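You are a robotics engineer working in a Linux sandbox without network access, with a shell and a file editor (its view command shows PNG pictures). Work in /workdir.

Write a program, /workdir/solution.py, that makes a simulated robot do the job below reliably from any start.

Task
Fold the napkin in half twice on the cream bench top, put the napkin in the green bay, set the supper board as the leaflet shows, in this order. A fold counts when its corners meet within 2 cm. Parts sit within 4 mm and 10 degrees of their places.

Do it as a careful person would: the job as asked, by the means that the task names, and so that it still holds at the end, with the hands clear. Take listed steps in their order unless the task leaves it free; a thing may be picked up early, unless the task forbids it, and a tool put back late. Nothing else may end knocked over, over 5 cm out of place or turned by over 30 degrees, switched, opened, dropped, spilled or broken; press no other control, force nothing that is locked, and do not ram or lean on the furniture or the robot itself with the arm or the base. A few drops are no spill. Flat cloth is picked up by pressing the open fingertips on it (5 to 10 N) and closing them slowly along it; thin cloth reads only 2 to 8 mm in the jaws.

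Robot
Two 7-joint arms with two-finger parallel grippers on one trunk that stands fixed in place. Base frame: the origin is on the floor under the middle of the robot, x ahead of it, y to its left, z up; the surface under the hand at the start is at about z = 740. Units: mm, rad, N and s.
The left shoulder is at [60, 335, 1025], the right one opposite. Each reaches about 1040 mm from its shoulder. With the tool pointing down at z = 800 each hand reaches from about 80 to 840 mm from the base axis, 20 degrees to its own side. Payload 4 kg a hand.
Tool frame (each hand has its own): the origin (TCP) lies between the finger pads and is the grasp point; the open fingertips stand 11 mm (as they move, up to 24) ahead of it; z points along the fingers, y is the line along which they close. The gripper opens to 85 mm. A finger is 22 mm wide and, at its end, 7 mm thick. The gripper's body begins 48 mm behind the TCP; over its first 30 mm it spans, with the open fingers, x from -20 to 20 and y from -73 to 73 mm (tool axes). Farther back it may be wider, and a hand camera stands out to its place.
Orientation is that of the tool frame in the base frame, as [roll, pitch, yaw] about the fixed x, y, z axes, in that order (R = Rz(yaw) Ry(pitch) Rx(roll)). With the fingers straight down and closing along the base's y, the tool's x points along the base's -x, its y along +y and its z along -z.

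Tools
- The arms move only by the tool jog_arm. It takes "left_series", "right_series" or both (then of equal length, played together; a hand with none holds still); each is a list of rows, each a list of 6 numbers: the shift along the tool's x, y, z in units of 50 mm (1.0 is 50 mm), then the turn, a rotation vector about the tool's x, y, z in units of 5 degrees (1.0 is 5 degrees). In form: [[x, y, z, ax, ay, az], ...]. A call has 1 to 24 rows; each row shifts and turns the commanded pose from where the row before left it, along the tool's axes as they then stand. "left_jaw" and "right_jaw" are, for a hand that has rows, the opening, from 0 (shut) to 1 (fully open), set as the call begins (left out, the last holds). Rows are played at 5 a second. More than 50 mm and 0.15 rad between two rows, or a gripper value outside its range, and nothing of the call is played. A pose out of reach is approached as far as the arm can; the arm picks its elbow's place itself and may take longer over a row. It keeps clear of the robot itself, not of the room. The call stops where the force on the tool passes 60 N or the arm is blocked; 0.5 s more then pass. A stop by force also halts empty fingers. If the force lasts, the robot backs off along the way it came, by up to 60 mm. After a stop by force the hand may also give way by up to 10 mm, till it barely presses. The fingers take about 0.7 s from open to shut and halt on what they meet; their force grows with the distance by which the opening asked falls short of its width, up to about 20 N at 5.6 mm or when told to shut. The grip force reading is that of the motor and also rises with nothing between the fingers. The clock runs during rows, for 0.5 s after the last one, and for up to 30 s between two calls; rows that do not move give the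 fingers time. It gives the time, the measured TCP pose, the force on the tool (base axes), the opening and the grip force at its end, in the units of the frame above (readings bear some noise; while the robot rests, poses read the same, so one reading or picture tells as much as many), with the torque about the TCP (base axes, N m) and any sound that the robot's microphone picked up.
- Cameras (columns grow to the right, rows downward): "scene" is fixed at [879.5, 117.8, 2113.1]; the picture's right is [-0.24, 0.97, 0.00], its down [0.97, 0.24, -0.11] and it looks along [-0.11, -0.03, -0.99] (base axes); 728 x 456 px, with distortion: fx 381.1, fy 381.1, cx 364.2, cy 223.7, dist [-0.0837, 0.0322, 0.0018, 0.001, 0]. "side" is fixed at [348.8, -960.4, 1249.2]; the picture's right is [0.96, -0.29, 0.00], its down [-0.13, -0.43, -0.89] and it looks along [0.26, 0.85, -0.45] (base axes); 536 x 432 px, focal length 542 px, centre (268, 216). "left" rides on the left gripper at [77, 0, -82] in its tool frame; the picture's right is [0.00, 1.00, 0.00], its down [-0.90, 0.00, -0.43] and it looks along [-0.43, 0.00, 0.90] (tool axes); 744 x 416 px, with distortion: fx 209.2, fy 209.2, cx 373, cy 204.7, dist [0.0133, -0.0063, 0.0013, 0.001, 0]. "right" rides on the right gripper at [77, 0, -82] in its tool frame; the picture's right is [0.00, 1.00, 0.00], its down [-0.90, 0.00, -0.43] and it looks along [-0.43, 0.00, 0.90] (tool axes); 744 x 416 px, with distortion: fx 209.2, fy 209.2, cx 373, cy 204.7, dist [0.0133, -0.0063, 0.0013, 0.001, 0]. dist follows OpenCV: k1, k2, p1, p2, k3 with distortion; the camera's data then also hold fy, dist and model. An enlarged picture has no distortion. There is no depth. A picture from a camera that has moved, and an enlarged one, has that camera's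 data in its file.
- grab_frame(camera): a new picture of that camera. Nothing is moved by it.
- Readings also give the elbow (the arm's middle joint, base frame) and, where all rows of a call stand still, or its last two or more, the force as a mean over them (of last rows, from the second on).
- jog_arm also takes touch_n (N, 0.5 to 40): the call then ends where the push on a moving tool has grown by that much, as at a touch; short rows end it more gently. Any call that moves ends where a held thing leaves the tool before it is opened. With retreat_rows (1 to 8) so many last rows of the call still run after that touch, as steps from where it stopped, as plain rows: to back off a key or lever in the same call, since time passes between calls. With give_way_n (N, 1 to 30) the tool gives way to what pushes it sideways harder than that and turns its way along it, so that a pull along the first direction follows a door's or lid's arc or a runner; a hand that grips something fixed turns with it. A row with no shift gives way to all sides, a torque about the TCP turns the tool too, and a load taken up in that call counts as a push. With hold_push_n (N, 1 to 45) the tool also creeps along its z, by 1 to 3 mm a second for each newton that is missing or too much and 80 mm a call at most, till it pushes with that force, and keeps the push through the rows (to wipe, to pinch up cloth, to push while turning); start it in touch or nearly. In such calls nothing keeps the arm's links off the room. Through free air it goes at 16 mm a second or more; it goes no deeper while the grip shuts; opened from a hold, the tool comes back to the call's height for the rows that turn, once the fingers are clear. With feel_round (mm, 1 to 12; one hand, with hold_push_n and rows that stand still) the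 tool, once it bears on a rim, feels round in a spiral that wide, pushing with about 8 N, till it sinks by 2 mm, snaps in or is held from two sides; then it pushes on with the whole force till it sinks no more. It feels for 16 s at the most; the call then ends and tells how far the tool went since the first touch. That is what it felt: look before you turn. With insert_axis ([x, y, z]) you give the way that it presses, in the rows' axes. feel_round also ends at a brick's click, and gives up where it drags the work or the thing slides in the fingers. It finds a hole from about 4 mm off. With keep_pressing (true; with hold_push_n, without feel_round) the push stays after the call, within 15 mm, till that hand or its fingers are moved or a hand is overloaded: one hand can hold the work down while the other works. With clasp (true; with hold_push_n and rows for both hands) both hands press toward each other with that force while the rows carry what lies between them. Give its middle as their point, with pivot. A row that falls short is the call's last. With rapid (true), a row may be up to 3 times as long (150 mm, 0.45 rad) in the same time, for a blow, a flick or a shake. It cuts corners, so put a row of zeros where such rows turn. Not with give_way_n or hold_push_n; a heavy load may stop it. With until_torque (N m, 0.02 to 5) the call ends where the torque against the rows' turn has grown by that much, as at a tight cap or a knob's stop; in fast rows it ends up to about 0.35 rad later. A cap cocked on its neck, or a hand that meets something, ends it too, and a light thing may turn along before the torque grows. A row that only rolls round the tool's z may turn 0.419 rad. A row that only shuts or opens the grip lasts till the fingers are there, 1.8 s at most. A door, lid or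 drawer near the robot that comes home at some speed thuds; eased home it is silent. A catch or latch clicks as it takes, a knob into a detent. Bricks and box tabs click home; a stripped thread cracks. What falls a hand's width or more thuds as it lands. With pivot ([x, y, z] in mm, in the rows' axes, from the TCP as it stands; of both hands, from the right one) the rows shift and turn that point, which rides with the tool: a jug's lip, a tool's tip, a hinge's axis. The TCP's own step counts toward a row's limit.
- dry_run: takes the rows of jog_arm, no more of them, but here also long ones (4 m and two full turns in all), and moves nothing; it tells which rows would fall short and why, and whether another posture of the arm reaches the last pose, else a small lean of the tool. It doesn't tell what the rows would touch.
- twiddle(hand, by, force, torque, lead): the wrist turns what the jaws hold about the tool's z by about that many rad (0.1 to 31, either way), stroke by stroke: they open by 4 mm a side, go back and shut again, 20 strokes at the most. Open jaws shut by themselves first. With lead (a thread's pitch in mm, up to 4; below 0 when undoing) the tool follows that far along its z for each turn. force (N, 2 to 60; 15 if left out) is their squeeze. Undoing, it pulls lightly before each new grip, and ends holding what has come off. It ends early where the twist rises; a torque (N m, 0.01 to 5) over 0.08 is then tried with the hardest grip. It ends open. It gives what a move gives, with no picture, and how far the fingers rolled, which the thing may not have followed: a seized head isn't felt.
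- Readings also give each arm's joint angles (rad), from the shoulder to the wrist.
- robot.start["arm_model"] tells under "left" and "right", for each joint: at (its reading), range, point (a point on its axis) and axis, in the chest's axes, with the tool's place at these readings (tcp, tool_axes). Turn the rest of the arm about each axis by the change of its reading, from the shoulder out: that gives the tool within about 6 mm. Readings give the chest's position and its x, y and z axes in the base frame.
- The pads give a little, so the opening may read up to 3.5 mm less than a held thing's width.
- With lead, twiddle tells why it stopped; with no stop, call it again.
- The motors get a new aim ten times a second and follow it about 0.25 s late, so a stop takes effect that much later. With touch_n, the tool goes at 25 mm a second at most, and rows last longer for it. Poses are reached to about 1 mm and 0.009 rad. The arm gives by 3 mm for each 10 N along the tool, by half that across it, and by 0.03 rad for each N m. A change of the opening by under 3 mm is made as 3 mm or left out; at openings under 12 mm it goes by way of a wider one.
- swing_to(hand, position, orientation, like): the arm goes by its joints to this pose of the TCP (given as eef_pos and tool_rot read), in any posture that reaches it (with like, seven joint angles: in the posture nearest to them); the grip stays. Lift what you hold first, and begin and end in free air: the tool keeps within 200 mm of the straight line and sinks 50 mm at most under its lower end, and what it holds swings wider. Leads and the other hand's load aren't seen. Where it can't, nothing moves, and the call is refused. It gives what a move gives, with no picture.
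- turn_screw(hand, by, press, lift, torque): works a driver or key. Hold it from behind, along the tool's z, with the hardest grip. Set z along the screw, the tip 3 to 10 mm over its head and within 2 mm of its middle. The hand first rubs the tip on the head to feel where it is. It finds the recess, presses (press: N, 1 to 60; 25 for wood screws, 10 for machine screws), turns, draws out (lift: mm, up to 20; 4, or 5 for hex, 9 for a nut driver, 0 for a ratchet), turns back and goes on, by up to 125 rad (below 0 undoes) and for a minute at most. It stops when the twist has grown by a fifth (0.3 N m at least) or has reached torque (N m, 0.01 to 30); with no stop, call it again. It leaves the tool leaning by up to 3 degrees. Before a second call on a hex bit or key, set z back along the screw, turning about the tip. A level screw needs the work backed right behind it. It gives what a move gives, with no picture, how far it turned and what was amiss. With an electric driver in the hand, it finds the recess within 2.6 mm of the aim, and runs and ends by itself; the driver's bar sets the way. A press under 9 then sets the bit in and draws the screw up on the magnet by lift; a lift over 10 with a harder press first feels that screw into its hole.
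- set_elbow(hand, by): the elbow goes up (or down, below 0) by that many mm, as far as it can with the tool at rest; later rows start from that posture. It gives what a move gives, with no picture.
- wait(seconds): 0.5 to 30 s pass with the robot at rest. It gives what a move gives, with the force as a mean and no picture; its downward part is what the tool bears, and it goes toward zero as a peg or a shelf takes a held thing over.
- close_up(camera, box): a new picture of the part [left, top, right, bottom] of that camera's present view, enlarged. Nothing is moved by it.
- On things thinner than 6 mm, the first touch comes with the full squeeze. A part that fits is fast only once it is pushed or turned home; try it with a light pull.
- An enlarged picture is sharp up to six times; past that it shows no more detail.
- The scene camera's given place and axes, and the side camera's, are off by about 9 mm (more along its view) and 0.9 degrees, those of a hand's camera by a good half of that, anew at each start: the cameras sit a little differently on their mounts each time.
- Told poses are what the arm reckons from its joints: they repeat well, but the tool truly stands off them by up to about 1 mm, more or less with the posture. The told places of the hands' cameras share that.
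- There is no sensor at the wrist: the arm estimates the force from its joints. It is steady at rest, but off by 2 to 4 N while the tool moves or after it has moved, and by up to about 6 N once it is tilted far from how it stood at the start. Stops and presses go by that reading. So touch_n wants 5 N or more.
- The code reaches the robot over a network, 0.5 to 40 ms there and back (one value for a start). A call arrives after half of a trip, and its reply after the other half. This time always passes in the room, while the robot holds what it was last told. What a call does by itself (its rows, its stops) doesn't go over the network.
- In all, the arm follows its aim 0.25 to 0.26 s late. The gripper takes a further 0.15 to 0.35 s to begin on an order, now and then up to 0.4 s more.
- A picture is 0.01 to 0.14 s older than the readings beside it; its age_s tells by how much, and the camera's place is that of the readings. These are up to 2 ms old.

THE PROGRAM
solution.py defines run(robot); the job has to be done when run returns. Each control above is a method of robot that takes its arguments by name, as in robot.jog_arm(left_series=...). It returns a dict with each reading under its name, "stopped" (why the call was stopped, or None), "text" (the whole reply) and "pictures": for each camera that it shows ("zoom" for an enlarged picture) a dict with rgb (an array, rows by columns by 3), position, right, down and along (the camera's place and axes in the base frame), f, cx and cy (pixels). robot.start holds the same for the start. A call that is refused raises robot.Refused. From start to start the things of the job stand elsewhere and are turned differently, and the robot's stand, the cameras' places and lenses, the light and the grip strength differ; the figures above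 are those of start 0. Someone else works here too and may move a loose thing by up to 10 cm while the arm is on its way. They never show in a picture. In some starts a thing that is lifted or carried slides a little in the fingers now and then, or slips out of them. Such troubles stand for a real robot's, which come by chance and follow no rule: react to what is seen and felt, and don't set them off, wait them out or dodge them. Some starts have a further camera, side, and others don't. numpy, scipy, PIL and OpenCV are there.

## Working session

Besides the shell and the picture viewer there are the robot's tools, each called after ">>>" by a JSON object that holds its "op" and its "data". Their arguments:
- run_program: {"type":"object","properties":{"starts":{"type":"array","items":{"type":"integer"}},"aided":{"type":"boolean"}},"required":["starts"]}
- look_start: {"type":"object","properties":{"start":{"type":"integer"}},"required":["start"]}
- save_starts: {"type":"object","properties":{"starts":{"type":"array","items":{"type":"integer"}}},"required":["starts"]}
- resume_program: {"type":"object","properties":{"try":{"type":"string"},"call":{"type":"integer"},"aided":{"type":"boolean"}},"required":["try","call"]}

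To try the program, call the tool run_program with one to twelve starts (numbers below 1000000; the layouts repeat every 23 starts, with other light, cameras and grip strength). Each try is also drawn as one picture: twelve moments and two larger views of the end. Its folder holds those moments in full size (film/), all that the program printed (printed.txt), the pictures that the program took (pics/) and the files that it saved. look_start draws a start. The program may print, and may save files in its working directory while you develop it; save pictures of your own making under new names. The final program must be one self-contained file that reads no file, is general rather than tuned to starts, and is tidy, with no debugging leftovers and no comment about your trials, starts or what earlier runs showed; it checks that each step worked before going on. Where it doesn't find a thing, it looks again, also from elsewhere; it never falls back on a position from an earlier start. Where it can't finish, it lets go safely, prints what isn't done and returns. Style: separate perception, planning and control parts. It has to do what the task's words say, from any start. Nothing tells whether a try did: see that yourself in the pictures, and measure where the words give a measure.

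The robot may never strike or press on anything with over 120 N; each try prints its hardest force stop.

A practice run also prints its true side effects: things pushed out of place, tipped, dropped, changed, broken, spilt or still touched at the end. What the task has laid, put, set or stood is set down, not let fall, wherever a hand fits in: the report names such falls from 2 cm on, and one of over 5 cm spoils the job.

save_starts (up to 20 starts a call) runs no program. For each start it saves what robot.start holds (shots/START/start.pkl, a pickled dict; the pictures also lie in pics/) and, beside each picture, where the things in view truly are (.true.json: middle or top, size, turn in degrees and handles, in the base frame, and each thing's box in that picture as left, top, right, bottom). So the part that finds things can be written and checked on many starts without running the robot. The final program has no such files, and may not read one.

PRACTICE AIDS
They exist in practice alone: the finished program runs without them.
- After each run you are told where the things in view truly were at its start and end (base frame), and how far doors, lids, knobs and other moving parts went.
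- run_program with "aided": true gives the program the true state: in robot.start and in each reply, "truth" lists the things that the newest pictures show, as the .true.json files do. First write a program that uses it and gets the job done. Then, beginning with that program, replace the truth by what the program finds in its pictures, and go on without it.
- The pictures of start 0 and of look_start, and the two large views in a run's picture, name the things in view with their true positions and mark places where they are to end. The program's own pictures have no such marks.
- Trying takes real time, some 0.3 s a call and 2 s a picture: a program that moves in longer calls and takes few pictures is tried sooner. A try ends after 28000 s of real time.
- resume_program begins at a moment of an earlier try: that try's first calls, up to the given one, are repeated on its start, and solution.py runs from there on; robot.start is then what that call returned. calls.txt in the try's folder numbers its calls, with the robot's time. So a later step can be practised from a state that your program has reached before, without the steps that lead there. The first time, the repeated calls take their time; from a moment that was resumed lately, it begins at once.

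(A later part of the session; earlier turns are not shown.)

```bash
cd /workdir; cat src/6_planning_cloth.py
```

```text
# ---------------------------------------------------------------- the napkin

OVERHANG = 110.0    # how far past the bench's end a corner may be drawn
SPAN = 235.0        # how far apart the hands hold two neighbouring corners
APEX_SPOT = 58.0    # how far from its middle, toward its closed corner, the folded napkin is taken
RIDGE = 126.0       # how far from the middle the hands pinch the line of the first fold
FIRST_GATHER = 42.0     # how wide the fingers open to pinch the first fold
SECOND_GATHER = 66.0    # and the second


def fingertips(point, axes, opening=0.0):
    """The tool's pose that puts the lowest part of its fingertips at a point."""
    low = np.clip(-axes[2, :2] / 0.05, -1, 1) * (0.9 * PAD, 5)
    return Pose(point - axes @ [*low, tip_length(opening)], axes)


class Room:
    """Where on the bench top there is room for the napkin."""

    def __init__(self, world):
        self.world, self.bench = world, world.bench

    def inside(self, points, aside=0.0):
        """How far points lie within the bench's edges; `aside` moves its two ends out."""
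        return (np.divide(BENCH_SIZE, 2) + (0, aside) - np.abs(self.bench.into(points)[..., :2])).min(-1)

    def clear(self, points):
        """How far points lie from the parts, the board and the leaflet that stands behind it."""
        columns, board = self.world.columns, self.world.board
        parts = (np.linalg.norm(points[..., None, :2] - columns[:, :2], axis=-1) - columns[:, 2]).min(-1)
        beside = (np.abs(board.into(points)[..., :2]) - BOARD_HALF).max(-1)
        local = (points - board.p) @ self.bench.R
        leaflet = np.maximum(BOARD_HALF[1] + 40 - local[..., 0], np.abs(local[..., 1]) - BOARD_HALF[0] - 40)
        return np.minimum(parts, np.minimum(beside + 10, leaflet))

    def free_side(self, near):
        """The way to the end of the bench, near a point, that nothing stands on, and where along it that end begins."""
        columns, board = self.world.columns[1:], self.world.board
        way = self.bench.R[:, 1] * np.sign((near - board.p) @ self.bench.R[:, 1])
        return way, np.max(columns[:, :2] @ way[:2] + columns[:, 2], initial=board.p @ way + BOARD_HALF[0] + 40)

    def free_end(self, points, near, aside=0.0):
        """How far points lie within that end of the bench."""
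        way, limit = self.free_side(near)
        return np.minimum(points @ way - limit, self.inside(points, aside))


@dataclass
class Pull:
    """A pull on the napkin: the points that the fingers pass, and which way its corner points at each."""
    points: np.ndarray
    headings: np.ndarray

    def poses(self, arm, inward=0.0, height=22.0):
        """The tool's pose for the pinch, `inward` from the first point, and its poses on the way."""
        spot, turns = self.points[0], self.headings - self.headings[0]
        twists = turns - [wrap(arm.outward(point) - arm.outward(spot)) for point in self.points]

        def effort(offset):
            side = self.headings[0] + offset
            twist = np.abs(wrap(side - arm.outward(spot)) + twists).max()
            return (least_lean(arm, spot, np.array(side)) + 0.4 * abs(wrap(offset, np.pi))
                    + 0.05 * twist + 2 * max(0.0, twist - 2.5))

        side = self.headings[0] + min(np.arange(16) * np.pi / 8, key=effort)
        grasp = spot - inward * toward(self.headings[0])
        pinch = fingertips(grasp, tool_axes(side, float(least_lean(arm, grasp, np.array(side)))))
        return pinch, [held_pose(arm, pinch.into(spot), point + UP * height, tool_axes(side + turn))
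                       for point, turn in zip(self.points[1:], turns[1:])]


def plan_pull(arm, room, cloth, tip, worth, overhang=OVERHANG):
    """The score of the best pull on a tip, and that pull.

    The napkin is taken to follow like a trailer. `worth` rates pulls by where they end, how far they
    turn the napkin and how far they draw it out. It may pass the bench's ends by `overhang`.
    """
    start = tip.spot
    offsets, bends, breaks = (each.ravel() for each in np.meshgrid(
        np.radians(np.arange(-90, 91, 10)), np.linspace(-0.008, 0.008, 17), (0, 8, 16)))
    points, axles = np.tile(start, (len(bends), 1)), np.tile(above(cloth.middle), (len(bends), 1))
    length = np.full(len(bends), norm(start - axles[0]))
    first, heading = bearing(start - axles[0]), tip.outward + offsets
    width = np.abs((cloth.outline - cloth.middle) @ toward(first + np.pi / 2)).max()
    tail = cloth.depth(cloth.middle, first)
    gain, alive = np.zeros(len(bends)), np.ones(len(bends), bool)
    trace, best = [(points, np.zeros(len(bends)))], (0.0, 0, 0)

    def margins(ahead):
        aside = np.cross(UP, ahead) * np.minimum(width + 0.15 * gain, max(width, 190))[:, None]
        body = np.stack([axles + aside, axles - aside, axles - ahead * tail, points + INSET * ahead, points], 1)
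        return room.free_end(body, cloth.middle, overhang) + (15, 15, 15, -20, -50)

    slack = np.minimum(margins(toward(first + gain)), 0)
    for index in range(1, 33):
        heading = heading + 20 * bends * (index > breaks)
        points = points + 20 * toward(heading)
        reach = np.linalg.norm(points - axles, axis=1)
        ahead = (points - axles) / reach[:, None]
        alive &= reach > length - 25
        more = np.maximum(reach - length, 0)
        gain, length = gain + more, np.minimum(length + 0.4 * more, np.maximum(length, DIAGONAL / 2 - INSET))
        axles = points - ahead * np.minimum(reach, length)[:, None]
        alive &= ((margins(ahead) > slack - 8).all(1) & (room.bench.into(points)[:, 0] < 200)
                  & (np.linalg.norm((points - arm.shoulder)[:, :2], axis=1) < REACH + 230))
        turns = trace[-1][1] + wrap(bearing(ahead) - first - trace[-1][1])
        trace.append((points, turns))
        scores = (worth(points, turns, gain) - 2 * index - 20 * np.abs(offsets) - 1000 * np.abs(bends)
                  - 0.4 * np.maximum(-room.inside(points), 0))
        scores[~alive | (np.abs(turns) > 2.7)] = -1
        best = max(best, (scores.max(), int(scores.argmax()), index))
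    score, choice, count = best
    points, turns = (np.array([step[k][choice] for step in trace[:count + 1]]) for k in (0, 1))
    return score, Pull(points, tip.outward + turns)


def plan_opening(arm, room, cloth, last):
    """The pull that is likeliest to open the napkin further, or None. `last` is the pull before it, if any."""
    tips = [tip for tip in cloth.tips() if room.inside(tip.spot, OVERHANG + 40) > 10]
    options = [(0.0, None)]
    for tip in tips[:6]:
        wanted = 2 * (DIAGONAL - cloth.depth(tip.p, tip.outward)) + 40
        score, pull = plan_pull(arm, room, cloth, tip, lambda points, turns, gain: np.minimum(gain, wanted),
                                OVERHANG if last else -25)
        trust = 1.0 if tip.lattice > 0.55 else 0.7 if tip.true else 0.2
        fresh = last is None or norm(tip.spot - last.points[-1]) > 70
        options.append((score * trust * (1.0 if fresh else 0.25), pull))
    return max(options, key=lambda option: option[0])[1]


def arm_gap(arms, ends):
    """How near two arms come, seen from above, when they are stretched to these points; arrays broadcast."""
    shares = np.linspace(0, 1, 10)[:, None]
    lines = [(arm.shoulder + shares * (end - arm.shoulder)[..., None, :]) @ (1, 1j, 0) for arm, end in zip(arms, ends)]
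    return np.abs(lines[0][..., :, None] - lines[1][..., None, :]).min((-1, -2))


def strain(arms, spots, easy=0.6, price=0.3):
    """How hard it is for two arms to reach these spots at once; up to about 1 will do."""
    leans = np.array([least_lean(arm, spot, arm.outward(spot)) for arm, spot in zip(arms, spots)])
    return (price * leans + 3 * np.maximum(leans - easy, 0)).sum(0) + 0.05 * np.maximum(150 - arm_gap(arms, spots), 0)


def plan_fetch(arm, arms, room, cloth, edges):
    """The pull that best brings the two corners of one of these edges within reach of both arms, or None."""
    options = [(0.0, None)]
    for edge, index in product(edges, (0, 1)):
        offset = edge[1 - index].spot - edge[index].spot

        def worth(points, turns, gain):
            partners = points + norm(offset) * toward(bearing(offset) + turns)
            eased = strain(arms, (points, partners)[::1 - 2 * index])
            return 500 / (1 + np.maximum(eased - 0.2, 0)) - 30 * np.abs(turns) - 0.2 * gain

        if room.inside(edge[index].spot, OVERHANG + 40) > 10:
            options.append(plan_pull(arm, room, cloth, edge[index], worth))
    return max(options, key=lambda option: option[0])[1]


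def plan_hang(arms, folders, room, edge):
    """Two pulls that lift the napkin by the corners of an edge and lay it flat where it can be folded.

    `arms` are the left and the right arm, `folders` the farther and the nearer one.
    """
    spots = np.array([tip.spot for tip in edge])
    middles = grid(room.bench, *np.divide(BENCH_SIZE, 2), 23).reshape(-1, 3)
    middles = middles[room.free_end(middles, spots[0]) > SIDE / 2]
    middles, yaws = np.repeat(middles, 17, 0), np.tile(room.bench.yaw + np.radians(np.linspace(120, 240, 17)), len(middles))
    ahead, across = toward(yaws), toward(yaws + np.pi / 2)
    ends = [middles + (SIDE / 2 - 0.7 * INSET) * ahead + sign * SPAN / 2 * across for sign in (-1, 1)]
    costs = strain(arms, ends) + 0.02 * crowding(room, middles, yaws)
    costs += 0.3 * np.min([fold_costs(folders, middles, yaws + turn * np.pi / 2) for turn in range(4)], 0)
    costs += 0.02 * np.maximum(55 - room.clear(np.array(ends)), 0).sum(0)
    runs = np.arange(330, 150, -20)
    costs = [costs + (330 - run) / 150 + strain(arms, [end - run * ahead + 335 * UP for end in ends], 1.45, 0.05) for run in runs]
    which, best = np.unravel_index(np.argmin(costs), np.shape(costs))
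    run, yaw, end = runs[which], yaws[best], (ends[0][best] + ends[1][best]) / 2
    DBG("  lay", room.bench.into(middles[best])[:2], round(np.degrees(wrap(yaw - room.bench.yaw))), "run", run, round(np.min(costs), 2))
    first, top = spots.mean(0), end - run * toward(yaw)
    turn = wrap(bearing(spots[1] - spots[0]) - np.pi / 2 - yaw)
    stops = [(first + share * (top - first) + height * UP, share) for share, height in ((0, 0), (0, 50), (0.4, 200), (1, 312))]
    stops += [(top + share * (end - top) + height * UP, 1) for share, height in ((0.08, 265), (0.33, 195), (0.6, 115), (0.85, 40), (1, 0))]
    middles, rests = np.array([stop[0] for stop in stops]), 1 - np.array([stop[1] for stop in stops])
    spans = SPAN + (norm(spots[1] - spots[0]) - SPAN) * rests
    return [Pull(middles + sign * spans[:, None] / 2 * toward(yaw + np.pi / 2 + turn * rests),
                 tip.outward + wrap(yaw + sign * np.pi / 4 - tip.outward) * (1 - rests)) for sign, tip in zip((-1, 1), edge)]


def square_corners(frame):
    """The corners of the flat napkin in a frame, counterclockwise."""
    return frame.out(np.array([(1, 1, 0), (-1, 1, 0), (-1, -1, 0), (1, -1, 0)]) * SIDE / 2)


def quarter_turns(frame):
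    return [frame.turned(turn * np.pi / 2) for turn in range(4)]


def least_lean(arm, points, sides, opening=0.0):
    """How much the tool must lean toward `sides` to put its fingertips at points; arrays broadcast."""
    leans = np.arange(0, 1.5, 0.025)
    offset = (points - arm.shoulder)[..., None, :]
    length = WRIST + tip_length(opening)
    stretch = np.sqrt((offset[..., 0] - length * np.sin(leans) * np.cos(sides)[..., None]) ** 2
                      + (offset[..., 1] - length * np.sin(leans) * np.sin(sides)[..., None]) ** 2
                      + (offset[..., 2] + length * np.cos(leans)) ** 2)
    return np.where(stretch < REACH - 3, leans, 2.0).min(-1)


def held_pose(arm, held, point, axes, stiffness=1.0):
    """The tool's pose with what it holds at a point, tilted as little as the arm's reach allows.

    A tilt about the fingers' closing line twists the cloth, and counts `stiffness` times.
    """
    sides = arm.outward(point) + np.pi / 2 + np.radians(np.arange(-80, 81, 5))
    tilts = -(np.arange(0, 1.5, 0.02)[:, None, None] * toward(sides)).reshape(-1, 3)
    options = Rotation.from_rotvec(tilts).as_matrix() @ axes
    stretch = np.linalg.norm(point - options @ (held + (0, 0, WRIST)) - arm.shoulder, axis=1)
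    costs = (tilts ** 2).sum(1) + (stiffness ** 2 - 1) * (tilts @ axes[:, 1]) ** 2 + np.maximum(stretch - REACH, 0)
    best = options[costs.argmin()]
    return Pose(point - best @ held, best)


def shove_poses(arm, start, goal, opening):
    """Tool poses that take the napkin, pressed at its middle, from one frame to another."""
    shares = np.linspace(0, 1, 7)
    points = above(start.p) + shares[:, None] * flat(goal.p - start.p)
    turns = shares * wrap(goal.yaw - start.yaw)
    options = [arm.outward(points[3]) + offset + turns - turns[3] for offset in np.radians([0, 20, -20, 40, -40])]
    sides = min(options, key=lambda each: least_lean(arm, points, each, opening).max())
    lean = least_lean(arm, points, sides, opening).max()
    return [fingertips(point, tool_axes(side, lean), opening).raised(start.p[2] - TOP) for point, side in zip(points, sides)]


def fold_leans(arms, middles, yaws):
    """The leans of the farther and the nearer hand for first folds with these middles and directions."""
    far, near = (least_lean(arm, middles + x * toward(yaws), yaws, FIRST_GATHER) for arm, x in zip(arms, (-RIDGE, RIDGE)))
    return np.maximum(far, near), near


def fold_costs(arms, middles, yaws):
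    """How hard it is for the farther and the nearer arm to pinch first folds with these middles and directions."""
    far, near = leans = fold_leans(arms, middles, yaws)
    wrists = [middles + toward(yaws) * (x - (WRIST + 24) * np.sin(lean))[:, None] for x, lean in zip((-RIDGE, RIDGE), leans)]
    askew = np.abs(wrap(yaws - arms[0].outward(middles)))
    return (0.3 * far + 3 * np.maximum(far - 0.5, 0) + 2 * near + 9 * np.maximum(askew - 1.3, 0)
            + 0.02 * np.maximum(130 - arm_gap(arms, wrists), 0))


def crowding(room, middles, yaws):
    """By how much room is lacking round the flat napkin with these middles and directions."""
    rim = np.array([(x, y) for x in np.linspace(-1, 1, 7) for y in np.linspace(-1, 1, 7) if max(abs(x), abs(y)) == 1])
    points = middles[:, None] + SIDE / 2 * toward(yaws[:, None] + bearing(rim)) * np.linalg.norm(rim, axis=1)[:, None]
    return np.maximum(-np.minimum(room.clear(points) - 15, room.inside(points) + 10).min(1), 0)


def fold_frame(arms, frame):
    """Of the flat napkin's four frames, the one whose x axis both hands reach best, and how hard that is."""
    frames = quarter_turns(frame)
    costs = fold_costs(arms, np.tile(above(frame.p), (4, 1)), np.array([each.yaw for each in frames]))
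    return frames[costs.argmin()], costs.min()


def laying_ways(side):
    """Moves of the first fold's line that lift the cloth, draw it back, and lay it down toward a side.

    The fingers end tilted along the cloth, so that its layers are not bent and shifted on each other.
    """
    hang, back = (SIDE - FIRST_GATHER) / 2, 260 - SIDE / 4
    stages = ([(back, 40, 0), (back, hang + 35, 0)], [(back / 2, hang + 35, 0), (0, hang + 25, 0)],
              [(25, hang + 2, 0), (70, hang - 12, 0.1), (110, 0.73 * hang, 0.3), (150, 0.5 * hang, 0.5),
               (190, 36, 0.7), (225, 20, 0.7), (260, 14, 0.7)])
    return [[Pose(side * (run - back) + UP * level, rot(tilt * np.cross(UP, side))) for run, level, tilt in stage]
            for stage in stages]


def pinch_across(arm, frame, opening):
    """The tool's pose that pinches a pleat along a frame's x axis with the camera ahead, or None if it can't."""
    spot = above(frame.p)
    for lean in sorted(np.arange(-0.5, 1.0, 0.025), key=abs):
        pose = fingertips(spot, tool_axes(frame.yaw, lean))
        if arm.reaches(pose, pose.raised(25)) and abs(wrap(frame.yaw - arm.outward(spot))) < 2.5:
            return pose
    return None


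def stagger(legs, bottom):
    """How far apart the ends of the strip's layers come to lie, with its right (0) or left (1) half beneath."""
    return float(np.ptp(legs + 2.0 * (np.arange(2) == bottom)))


def ironing_way(arm, room, pinch, spot, bottom):
    """Tool poses that hang a pinched strip before the bench's front edge, and draw it back over that edge.

    So drawn, its ends can't catch on the bench and curl under. Returns them with the way that the
    pleat then runs.
    """
    bench, (way, limit) = room.bench, room.free_side(spot)
    edge = bench.out([-BENCH_SIZE[0] / 2, 0, 0])
    edge = edge + way * (limit + 150 - edge @ way)
    yaw, ahead = bench.yaw + (0.5 - bottom) * np.pi, bench.R[:, 0]
    stops = ((-55, SIDE / 2, 0.3), (-55, 22, 0.7), (75, 18, 0.6), (160, 14, 0.35))
    return [held_pose(arm, pinch.into(spot), above(edge + run * ahead, level),
                      rot(tilt * np.cross(UP, ahead)) @ spin(yaw - pinch.yaw) @ pinch.R, 4)
            for run, level, tilt in stops], yaw


def bay_entry(board, napkin):
    """The bay's frame with x the way that the napkin comes in, and how far before it the board begins."""
    sign = -np.sign(board.into(napkin)[0])
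    return Pose.level(board.out(BAY_MIDDLE), board.yaw + np.pi * (sign < 0)), BOARD_HALF[0] + sign * BAY_MIDDLE[0]


def plan_parking(arm, room, bay, part):
    """A free spot on the bench for a part, past the bay as the napkin comes and easy to reach."""
    spots = grid(room.bench, *np.divide(BENCH_SIZE, 2), 15).reshape(-1, 3)
    space = np.minimum(np.minimum(room.clear(spots), room.inside(spots) + 20) - part.kind.radius, 65)
    stretch = np.maximum(np.linalg.norm((spots - arm.shoulder)[:, :2], axis=1) - REACH + 40, 0)
    scores = space - 0.2 * stretch - 0.02 * np.linalg.norm(spots - part.pose.p, axis=1)
    return spots[np.argmax(np.where(bay.into(spots)[:, 0] > 50, scores, -np.inf))]


@dataclass
class Delivery:
    """How the folded napkin goes to the bay: by which hand, from which frame, and through which frames."""
    hand: str
    start: Pose
    route: list

    def poses(self, arm, frame):
        """The tool's pose at the pinch, if the napkin lies in this frame, and its poses on the route."""
        spot = above(frame.out([APEX_SPOT, 0, 0]))
        lean, turn = min((float(least_lean(arm, spot, np.array(frame.yaw + turn), 78)) + 1e-3 * abs(wrap(
            frame.yaw + turn - arm.outward(spot))), turn) for turn in (0, np.pi))
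        pinch = fingertips(spot, tool_axes(frame.yaw + turn, lean))
        return pinch, [held_pose(arm, pinch.into(spot), each.p, each.R @ tool_axes(turn, lean)) for each in self.route]


def plan_delivery(arms, board, napkin):
    """The napkin is drawn by its closed corner over the bay's wall, and turned square with it inside."""
    bay, run_up = bay_entry(board, napkin)
    stops = ((-run_up - 65, 0, 45, 0), (-run_up + 15, 0, 50, 0), (-85, 0, 50, 0),
             (-30, 2, 45, 5), (15, 20, 36, 27), (44, 48, 22, 52))

    def effort(plan):
        pinch, poses = plan.poses(arms[plan.hand], plan.start)
        leans = [np.arccos(np.clip(-pose.R[2, 2], -1, 1)) for pose in (pinch, *poses)]
        return (1.5 * leans[0] + 0.7 * max(leans) + 3 * abs(poses[-1].R[2, 1]) + 0.3 * leans[-1]
                + 0.3 * abs(wrap(plan.start.yaw - bay.yaw)) + norm(poses[-1].p - arms[plan.hand].shoulder) / 5000)

    return min((Delivery(hand, bay @ Pose(np.array([-run_up - 180, 0, 0]), spin(askew)),
                         [bay @ Pose(np.array([x, sign * y, height]), spin(sign * np.radians(turn)))
                          for x, y, height, turn in stops])
                for hand in arms for sign in (1, -1) for askew in np.radians([0, 25, -25, 45, -45])), key=effort)
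```

```bash
cd /workdir; cat src/7_control.py
```

```text
# ======================================================================================
# Control
# ======================================================================================

STILL = [[0.0] * 6]
TOUCH = 5.0


class Rig:
    """The robot's arms and cameras."""

    def __init__(self, robot):
        self.robot = robot
        self.reading = start = robot.start
        self.arms = {hand: Arm(start["arm_model"][hand], np.array(start["chest position"])) for hand in HANDS}
        self.mounts = {camera: np.zeros(6) for camera in start["pictures"]}
        self.tints = {camera: np.zeros(2) for camera in start["pictures"]}
        self.lenses = {camera: View(picture, np.zeros(6), (0, 0)) for camera, picture in start["pictures"].items()}
        self.cameras = {hand: self.pose(hand).inverse() @ self.lenses[hand].told for hand in HANDS}

    def pose(self, hand):
        return Pose(np.array(self.reading[hand + "_eef_pos"], float),
                    Rotation.from_euler("xyz", self.reading[hand + "_tool_rot"]).as_matrix())

    def width(self, hand):
        return self.reading[hand + "_width"]

    def look(self, camera, points=None):
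        """An enlarged view that holds these points, or the whole view."""
        lens = self.lenses[camera]
        size = np.array(lens.rgb.shape[1::-1])
        low, high = np.zeros(2), size
        if points is not None:
            if camera in HANDS:
                lens.told = self.pose(camera) @ self.cameras[camera]
            lens.remount(self.mounts[camera])
            pixels = np.clip(lens.project(np.reshape(points, (-1, 3))), 0, size)
            half = size / 2 * np.clip(np.max(np.ptp(pixels, axis=0) / size), 1 / 6, 1)
            middle = np.clip((pixels.min(0) + pixels.max(0)) / 2, half, size - half)
            low, high = middle - half, middle + half
        return self.enlarge(camera, (*low, *high))

    def enlarge(self, camera, box):
        reply = self.robot.close_up(camera=camera, box=[int(round(value)) for value in box])
        return View(reply["pictures"]["zoom"], self.mounts[camera], self.tints[camera])

    def play(self, rows, opening=None, **options):
        """Plays the rows of each hand. Returns why they were stopped, or None."""
        for first in range(0, len(next(iter(rows.values()))), 24):
            series = {hand + "_series": rows[hand][first:first + 24] for hand in rows}
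            if opening is not None:
                series.update({hand + "_jaw": float(np.clip(opening / OPENING, 0, 1)) for hand in rows})
            self.reading = self.robot.jog_arm(**series, **options)
            if self.reading["stopped"]:
                break
        return self.reading["stopped"]

    def follow(self, ways, step=45.0, turn=0.145, opening=None, **options):
        """Takes the hands through their lists of poses, in step with each other."""
        now = {hand: self.pose(hand) for hand in ways}
        rows = {hand: [] for hand in ways}
        for goals in zip(*ways.values()):
            legs = {hand: (goal.p - now[hand].p, rotvec(now[hand].R.T @ goal.R)) for hand, goal in zip(ways, goals)}
            count = int(np.ceil(max(max(norm(shift) / step, norm(twist) / turn) for shift, twist in legs.values()) - 1e-4))
            for hand, (shift, twist) in legs.items():
                for index in range(count):
                    axes = now[hand].R @ rot(twist * index / count)
                    rows[hand].append((np.r_[shift @ axes / 50, twist / np.radians(5)] / count).tolist())
            now = dict(zip(ways, goals))
        return self.play({hand: rows[hand] or STILL for hand in rows}, opening, **options)

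    def move(self, hand, *poses, **options):
        return self.follow({hand: poses}, **options)

    def way(self, hand, goal, start=None):
        return self.arms[hand].way(start or self.pose(hand), goal, self.reading[hand + "_joint angles"][6])

    def travel(self, hand, goal, clear=140.0, **options):
        """Goes to a pose by way of at least this height over the bench."""
        start, arm = self.pose(hand), self.arms[hand]
        if norm(flat(goal.p - start.p)) < 25 and norm(rotvec(start.R.T @ goal.R)) < 0.2:
            return self.move(hand, goal, **options)
        ends = [pose.raised(max(0.0, TOP + clear - pose.p[2])) for pose in (start, goal)]
        stop = self.move(hand, ends[0], *self.way(hand, ends[1], ends[0]), goal, **options)
        if stop or (arm.reaches(goal) and norm(self.pose(hand).p - goal.p) > 15):
            self.move(hand, self.pose(hand).raised(30))
            stop = self.move(hand, *self.way(hand, ends[1]), goal)
        return stop

    def settle(self, hand, goal, **options):
        """Goes to a pose nearby and corrects till the tool is there."""
        for _ in range(3):
            self.move(hand, goal, **options)
            if norm(self.pose(hand).p - goal.p) < 0.3:
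                break

    def pause(self, hands, rows=1, opening=None, **options):
        return self.play({hand: STILL * rows for hand in hands}, opening, **options)

    def grip(self, hands, opening, **options):
        """Sends the fingers to an opening and waits till they have come to rest."""
        self.pause(hands, 4, opening, **options)
        for _ in range(8):
            before = [self.width(hand) for hand in hands]
            self.pause(hands, 2, **options)
            if np.allclose([self.width(hand) for hand in hands], before, atol=0.35):
                break

    def touch(self, hand, goal, slack, step=3.0):
        """Goes toward a pose till the tool meets something.

        The force reading can feign a touch, so one that comes more than `slack` early must repeat.
        """
        for _ in range(4):
            before = self.pose(hand).p
            stopped = self.move(hand, goal, step=step, touch_n=TOUCH)
            here = self.pose(hand).p
            if not stopped or norm(here - goal.p) < slack or norm(here - before) < 0.8:
                break

    def downward(self, *hands):
        """Straight down, in the axes of these hands' tools as nearly as may be."""
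        return unit(sum(-UP @ self.pose(hand).R for hand in hands)).tolist()

    def rest(self, *hands):
        for hand in hands:
            goal = self.arms[hand].rest_pose()
            if norm(self.pose(hand).p - goal.p) > 20:
                self.travel(hand, goal, clear=250)

    def view_from_above(self, hand, point, distance, half, turn=0.0, lean=0.44):
        """Takes the hand's camera over a point and returns a view of the square round it."""
        pose = self.arms[hand].vantage(self.cameras[hand], point, distance, turn, lean)
        self.travel(hand, pose)
        self.pause([hand])
        return self.look(hand, point + lathe(((half, 0),), 8))

    def view_past_fingers(self, hand, point, distance):
        """Takes the hand's camera over a point and returns the part of its view that the fingers leave free."""
        self.travel(hand, self.arms[hand].vantage(self.cameras[hand], point, distance, lean=0.15, aim=0.3))
        self.pause([hand])
        lens = self.lenses[hand]
        bottom = lens.centre[1] + 0.16 * lens.f
        half = bottom / 2 * lens.rgb.shape[1] / lens.rgb.shape[0]
        return self.enlarge(hand, (lens.centre[0] - half, 0, lens.centre[0] + half, bottom))

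    def hover(self, hand, pose, opening):
        """Brings a hand over a pose, in another posture of the arm if need be."""
        goal = pose.raised(60)
        self.travel(hand, goal, opening=opening)
        if norm(self.pose(hand).p - goal.p) > 8:
            DBG("  short", hand, self.pose(hand).p - goal.p)
            high = goal.raised(60)
            try:
                self.reading = self.robot.swing_to(hand=hand, position=high.p.tolist(),
                                                   orientation=Rotation.from_matrix(high.R).as_euler("xyz").tolist())
            except self.robot.Refused:
                pass
            self.move(hand, goal)
        if norm(self.pose(hand).p - goal.p) > 8:
            raise Failure("the napkin is out of reach")

    def press(self, poses, opening, push):
        """Brings each hand's fingertips down on cloth, to about its pose. Returns the options that keep up the push."""
        for hand, pose in poses.items():
            self.hover(hand, pose, opening)
        self.follow({hand: [pose.raised(20)] for hand, pose in poses.items()}, step=20)
        bias = np.mean([self.reading[hand + "_ft_force"][2] for hand in poses])
        for hand, pose in poses.items():
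            self.touch(hand, pose.raised(-10), 20)
        hold = dict(hold_push_n=float(np.clip(push + bias / 2, 2, 35)), insert_axis=self.downward(*poses))
        self.pause(poses, 2 + int(push / 5), **hold)
        DBG("   press", bias, [(self.pose(h).p - p.p, self.reading[h + "_ft_force"], round(np.degrees(np.arccos(min(1, -p.R[2, 2]))))) for h, p in poses.items()])
        return hold

    def stroke(self, hand, poses, opening, push):
        """Presses on cloth at the first pose, slides it along through the others and lifts off."""
        hold = self.press({hand: poses[0]}, opening, push)
        height = self.pose(hand).p[2] - poses[0].p[2]
        self.move(hand, *(pose.raised(height) for pose in poses[1:]), step=12, turn=0.1, **hold)
        self.move(hand, self.pose(hand).raised(70))

    def pinch(self, poses, opening, push):
        """Closes each hand's fingers along the cloth that they press on. Returns whether they all hold it."""
        hold = self.press(poses, opening, push)
        self.pause(poses, 2, 0, **hold)
        for _ in range(4):
            before = [self.width(hand) for hand in poses]
            self.pause(poses, 2, **hold)
            if np.allclose([self.width(hand) for hand in poses], before, atol=0.35):
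                break
        self.follow({hand: [self.pose(hand).raised(5 + 0.3 * push)] for hand in poses}, step=6)
        DBG("  pinch", [(h, self.width(h), self.reading[h + "_grasp_force"]) for h in poses])
        return all(self.width(hand) > 0.6 for hand in poses)

    def pleat(self, poses, opening, snug=14.0, push=8.0):
        """Gathers an even pleat of all layers between each hand's fingers. Returns whether they all hold it.

        The fingers close by small steps, so that lower layers follow, and stop pressing before they
        shut, so that no layer is squeezed out.
        """
        hold = self.press(poses, opening, push)
        for width in np.linspace(opening, snug, 1 + int(np.ceil((opening - snug) / 14)))[1:]:
            self.pause(poses, 2, width, **hold)
        self.follow({hand: [self.pose(hand).raised(2.5 + 0.3 * push)] for hand in poses}, step=6)
        self.pause(poses, 3, 0)
        self.pause(poses, 2)
        DBG("  pleat", [(h, self.width(h), self.reading[h + "_grasp_force"]) for h in poses])
        return all(self.width(hand) > 0.6 for hand in poses)

    def unpinch(self, hands, opening, push=3.0):
        """Sets each hand's pleat down and smooths it out as the fingers open."""
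        for hand in hands:
            if abs(self.pose(hand).R[2, 1]) < 0.08:
                self.touch(hand, self.pose(hand).raised(-35), 30)
                self.pause([hand], 3, opening, hold_push_n=push, insert_axis=self.downward(hand))
            else:
                self.move(hand, self.pose(hand).raised(-10))
                self.pause([hand], 3, 22)
        self.follow({hand: [self.pose(hand).raised(70)] for hand in hands}, step=20)

    def slip_off(self, hands):
        """Lets go of a fold that lies on the bench, and draws the fingers off it."""
        self.pause(hands, 4, 18)
        clear = {hand: self.pose(hand).along(0, 0, -45) for hand in hands}
        self.follow({hand: [pose, pose.raised(50)] for hand, pose in clear.items()}, step=14)
```

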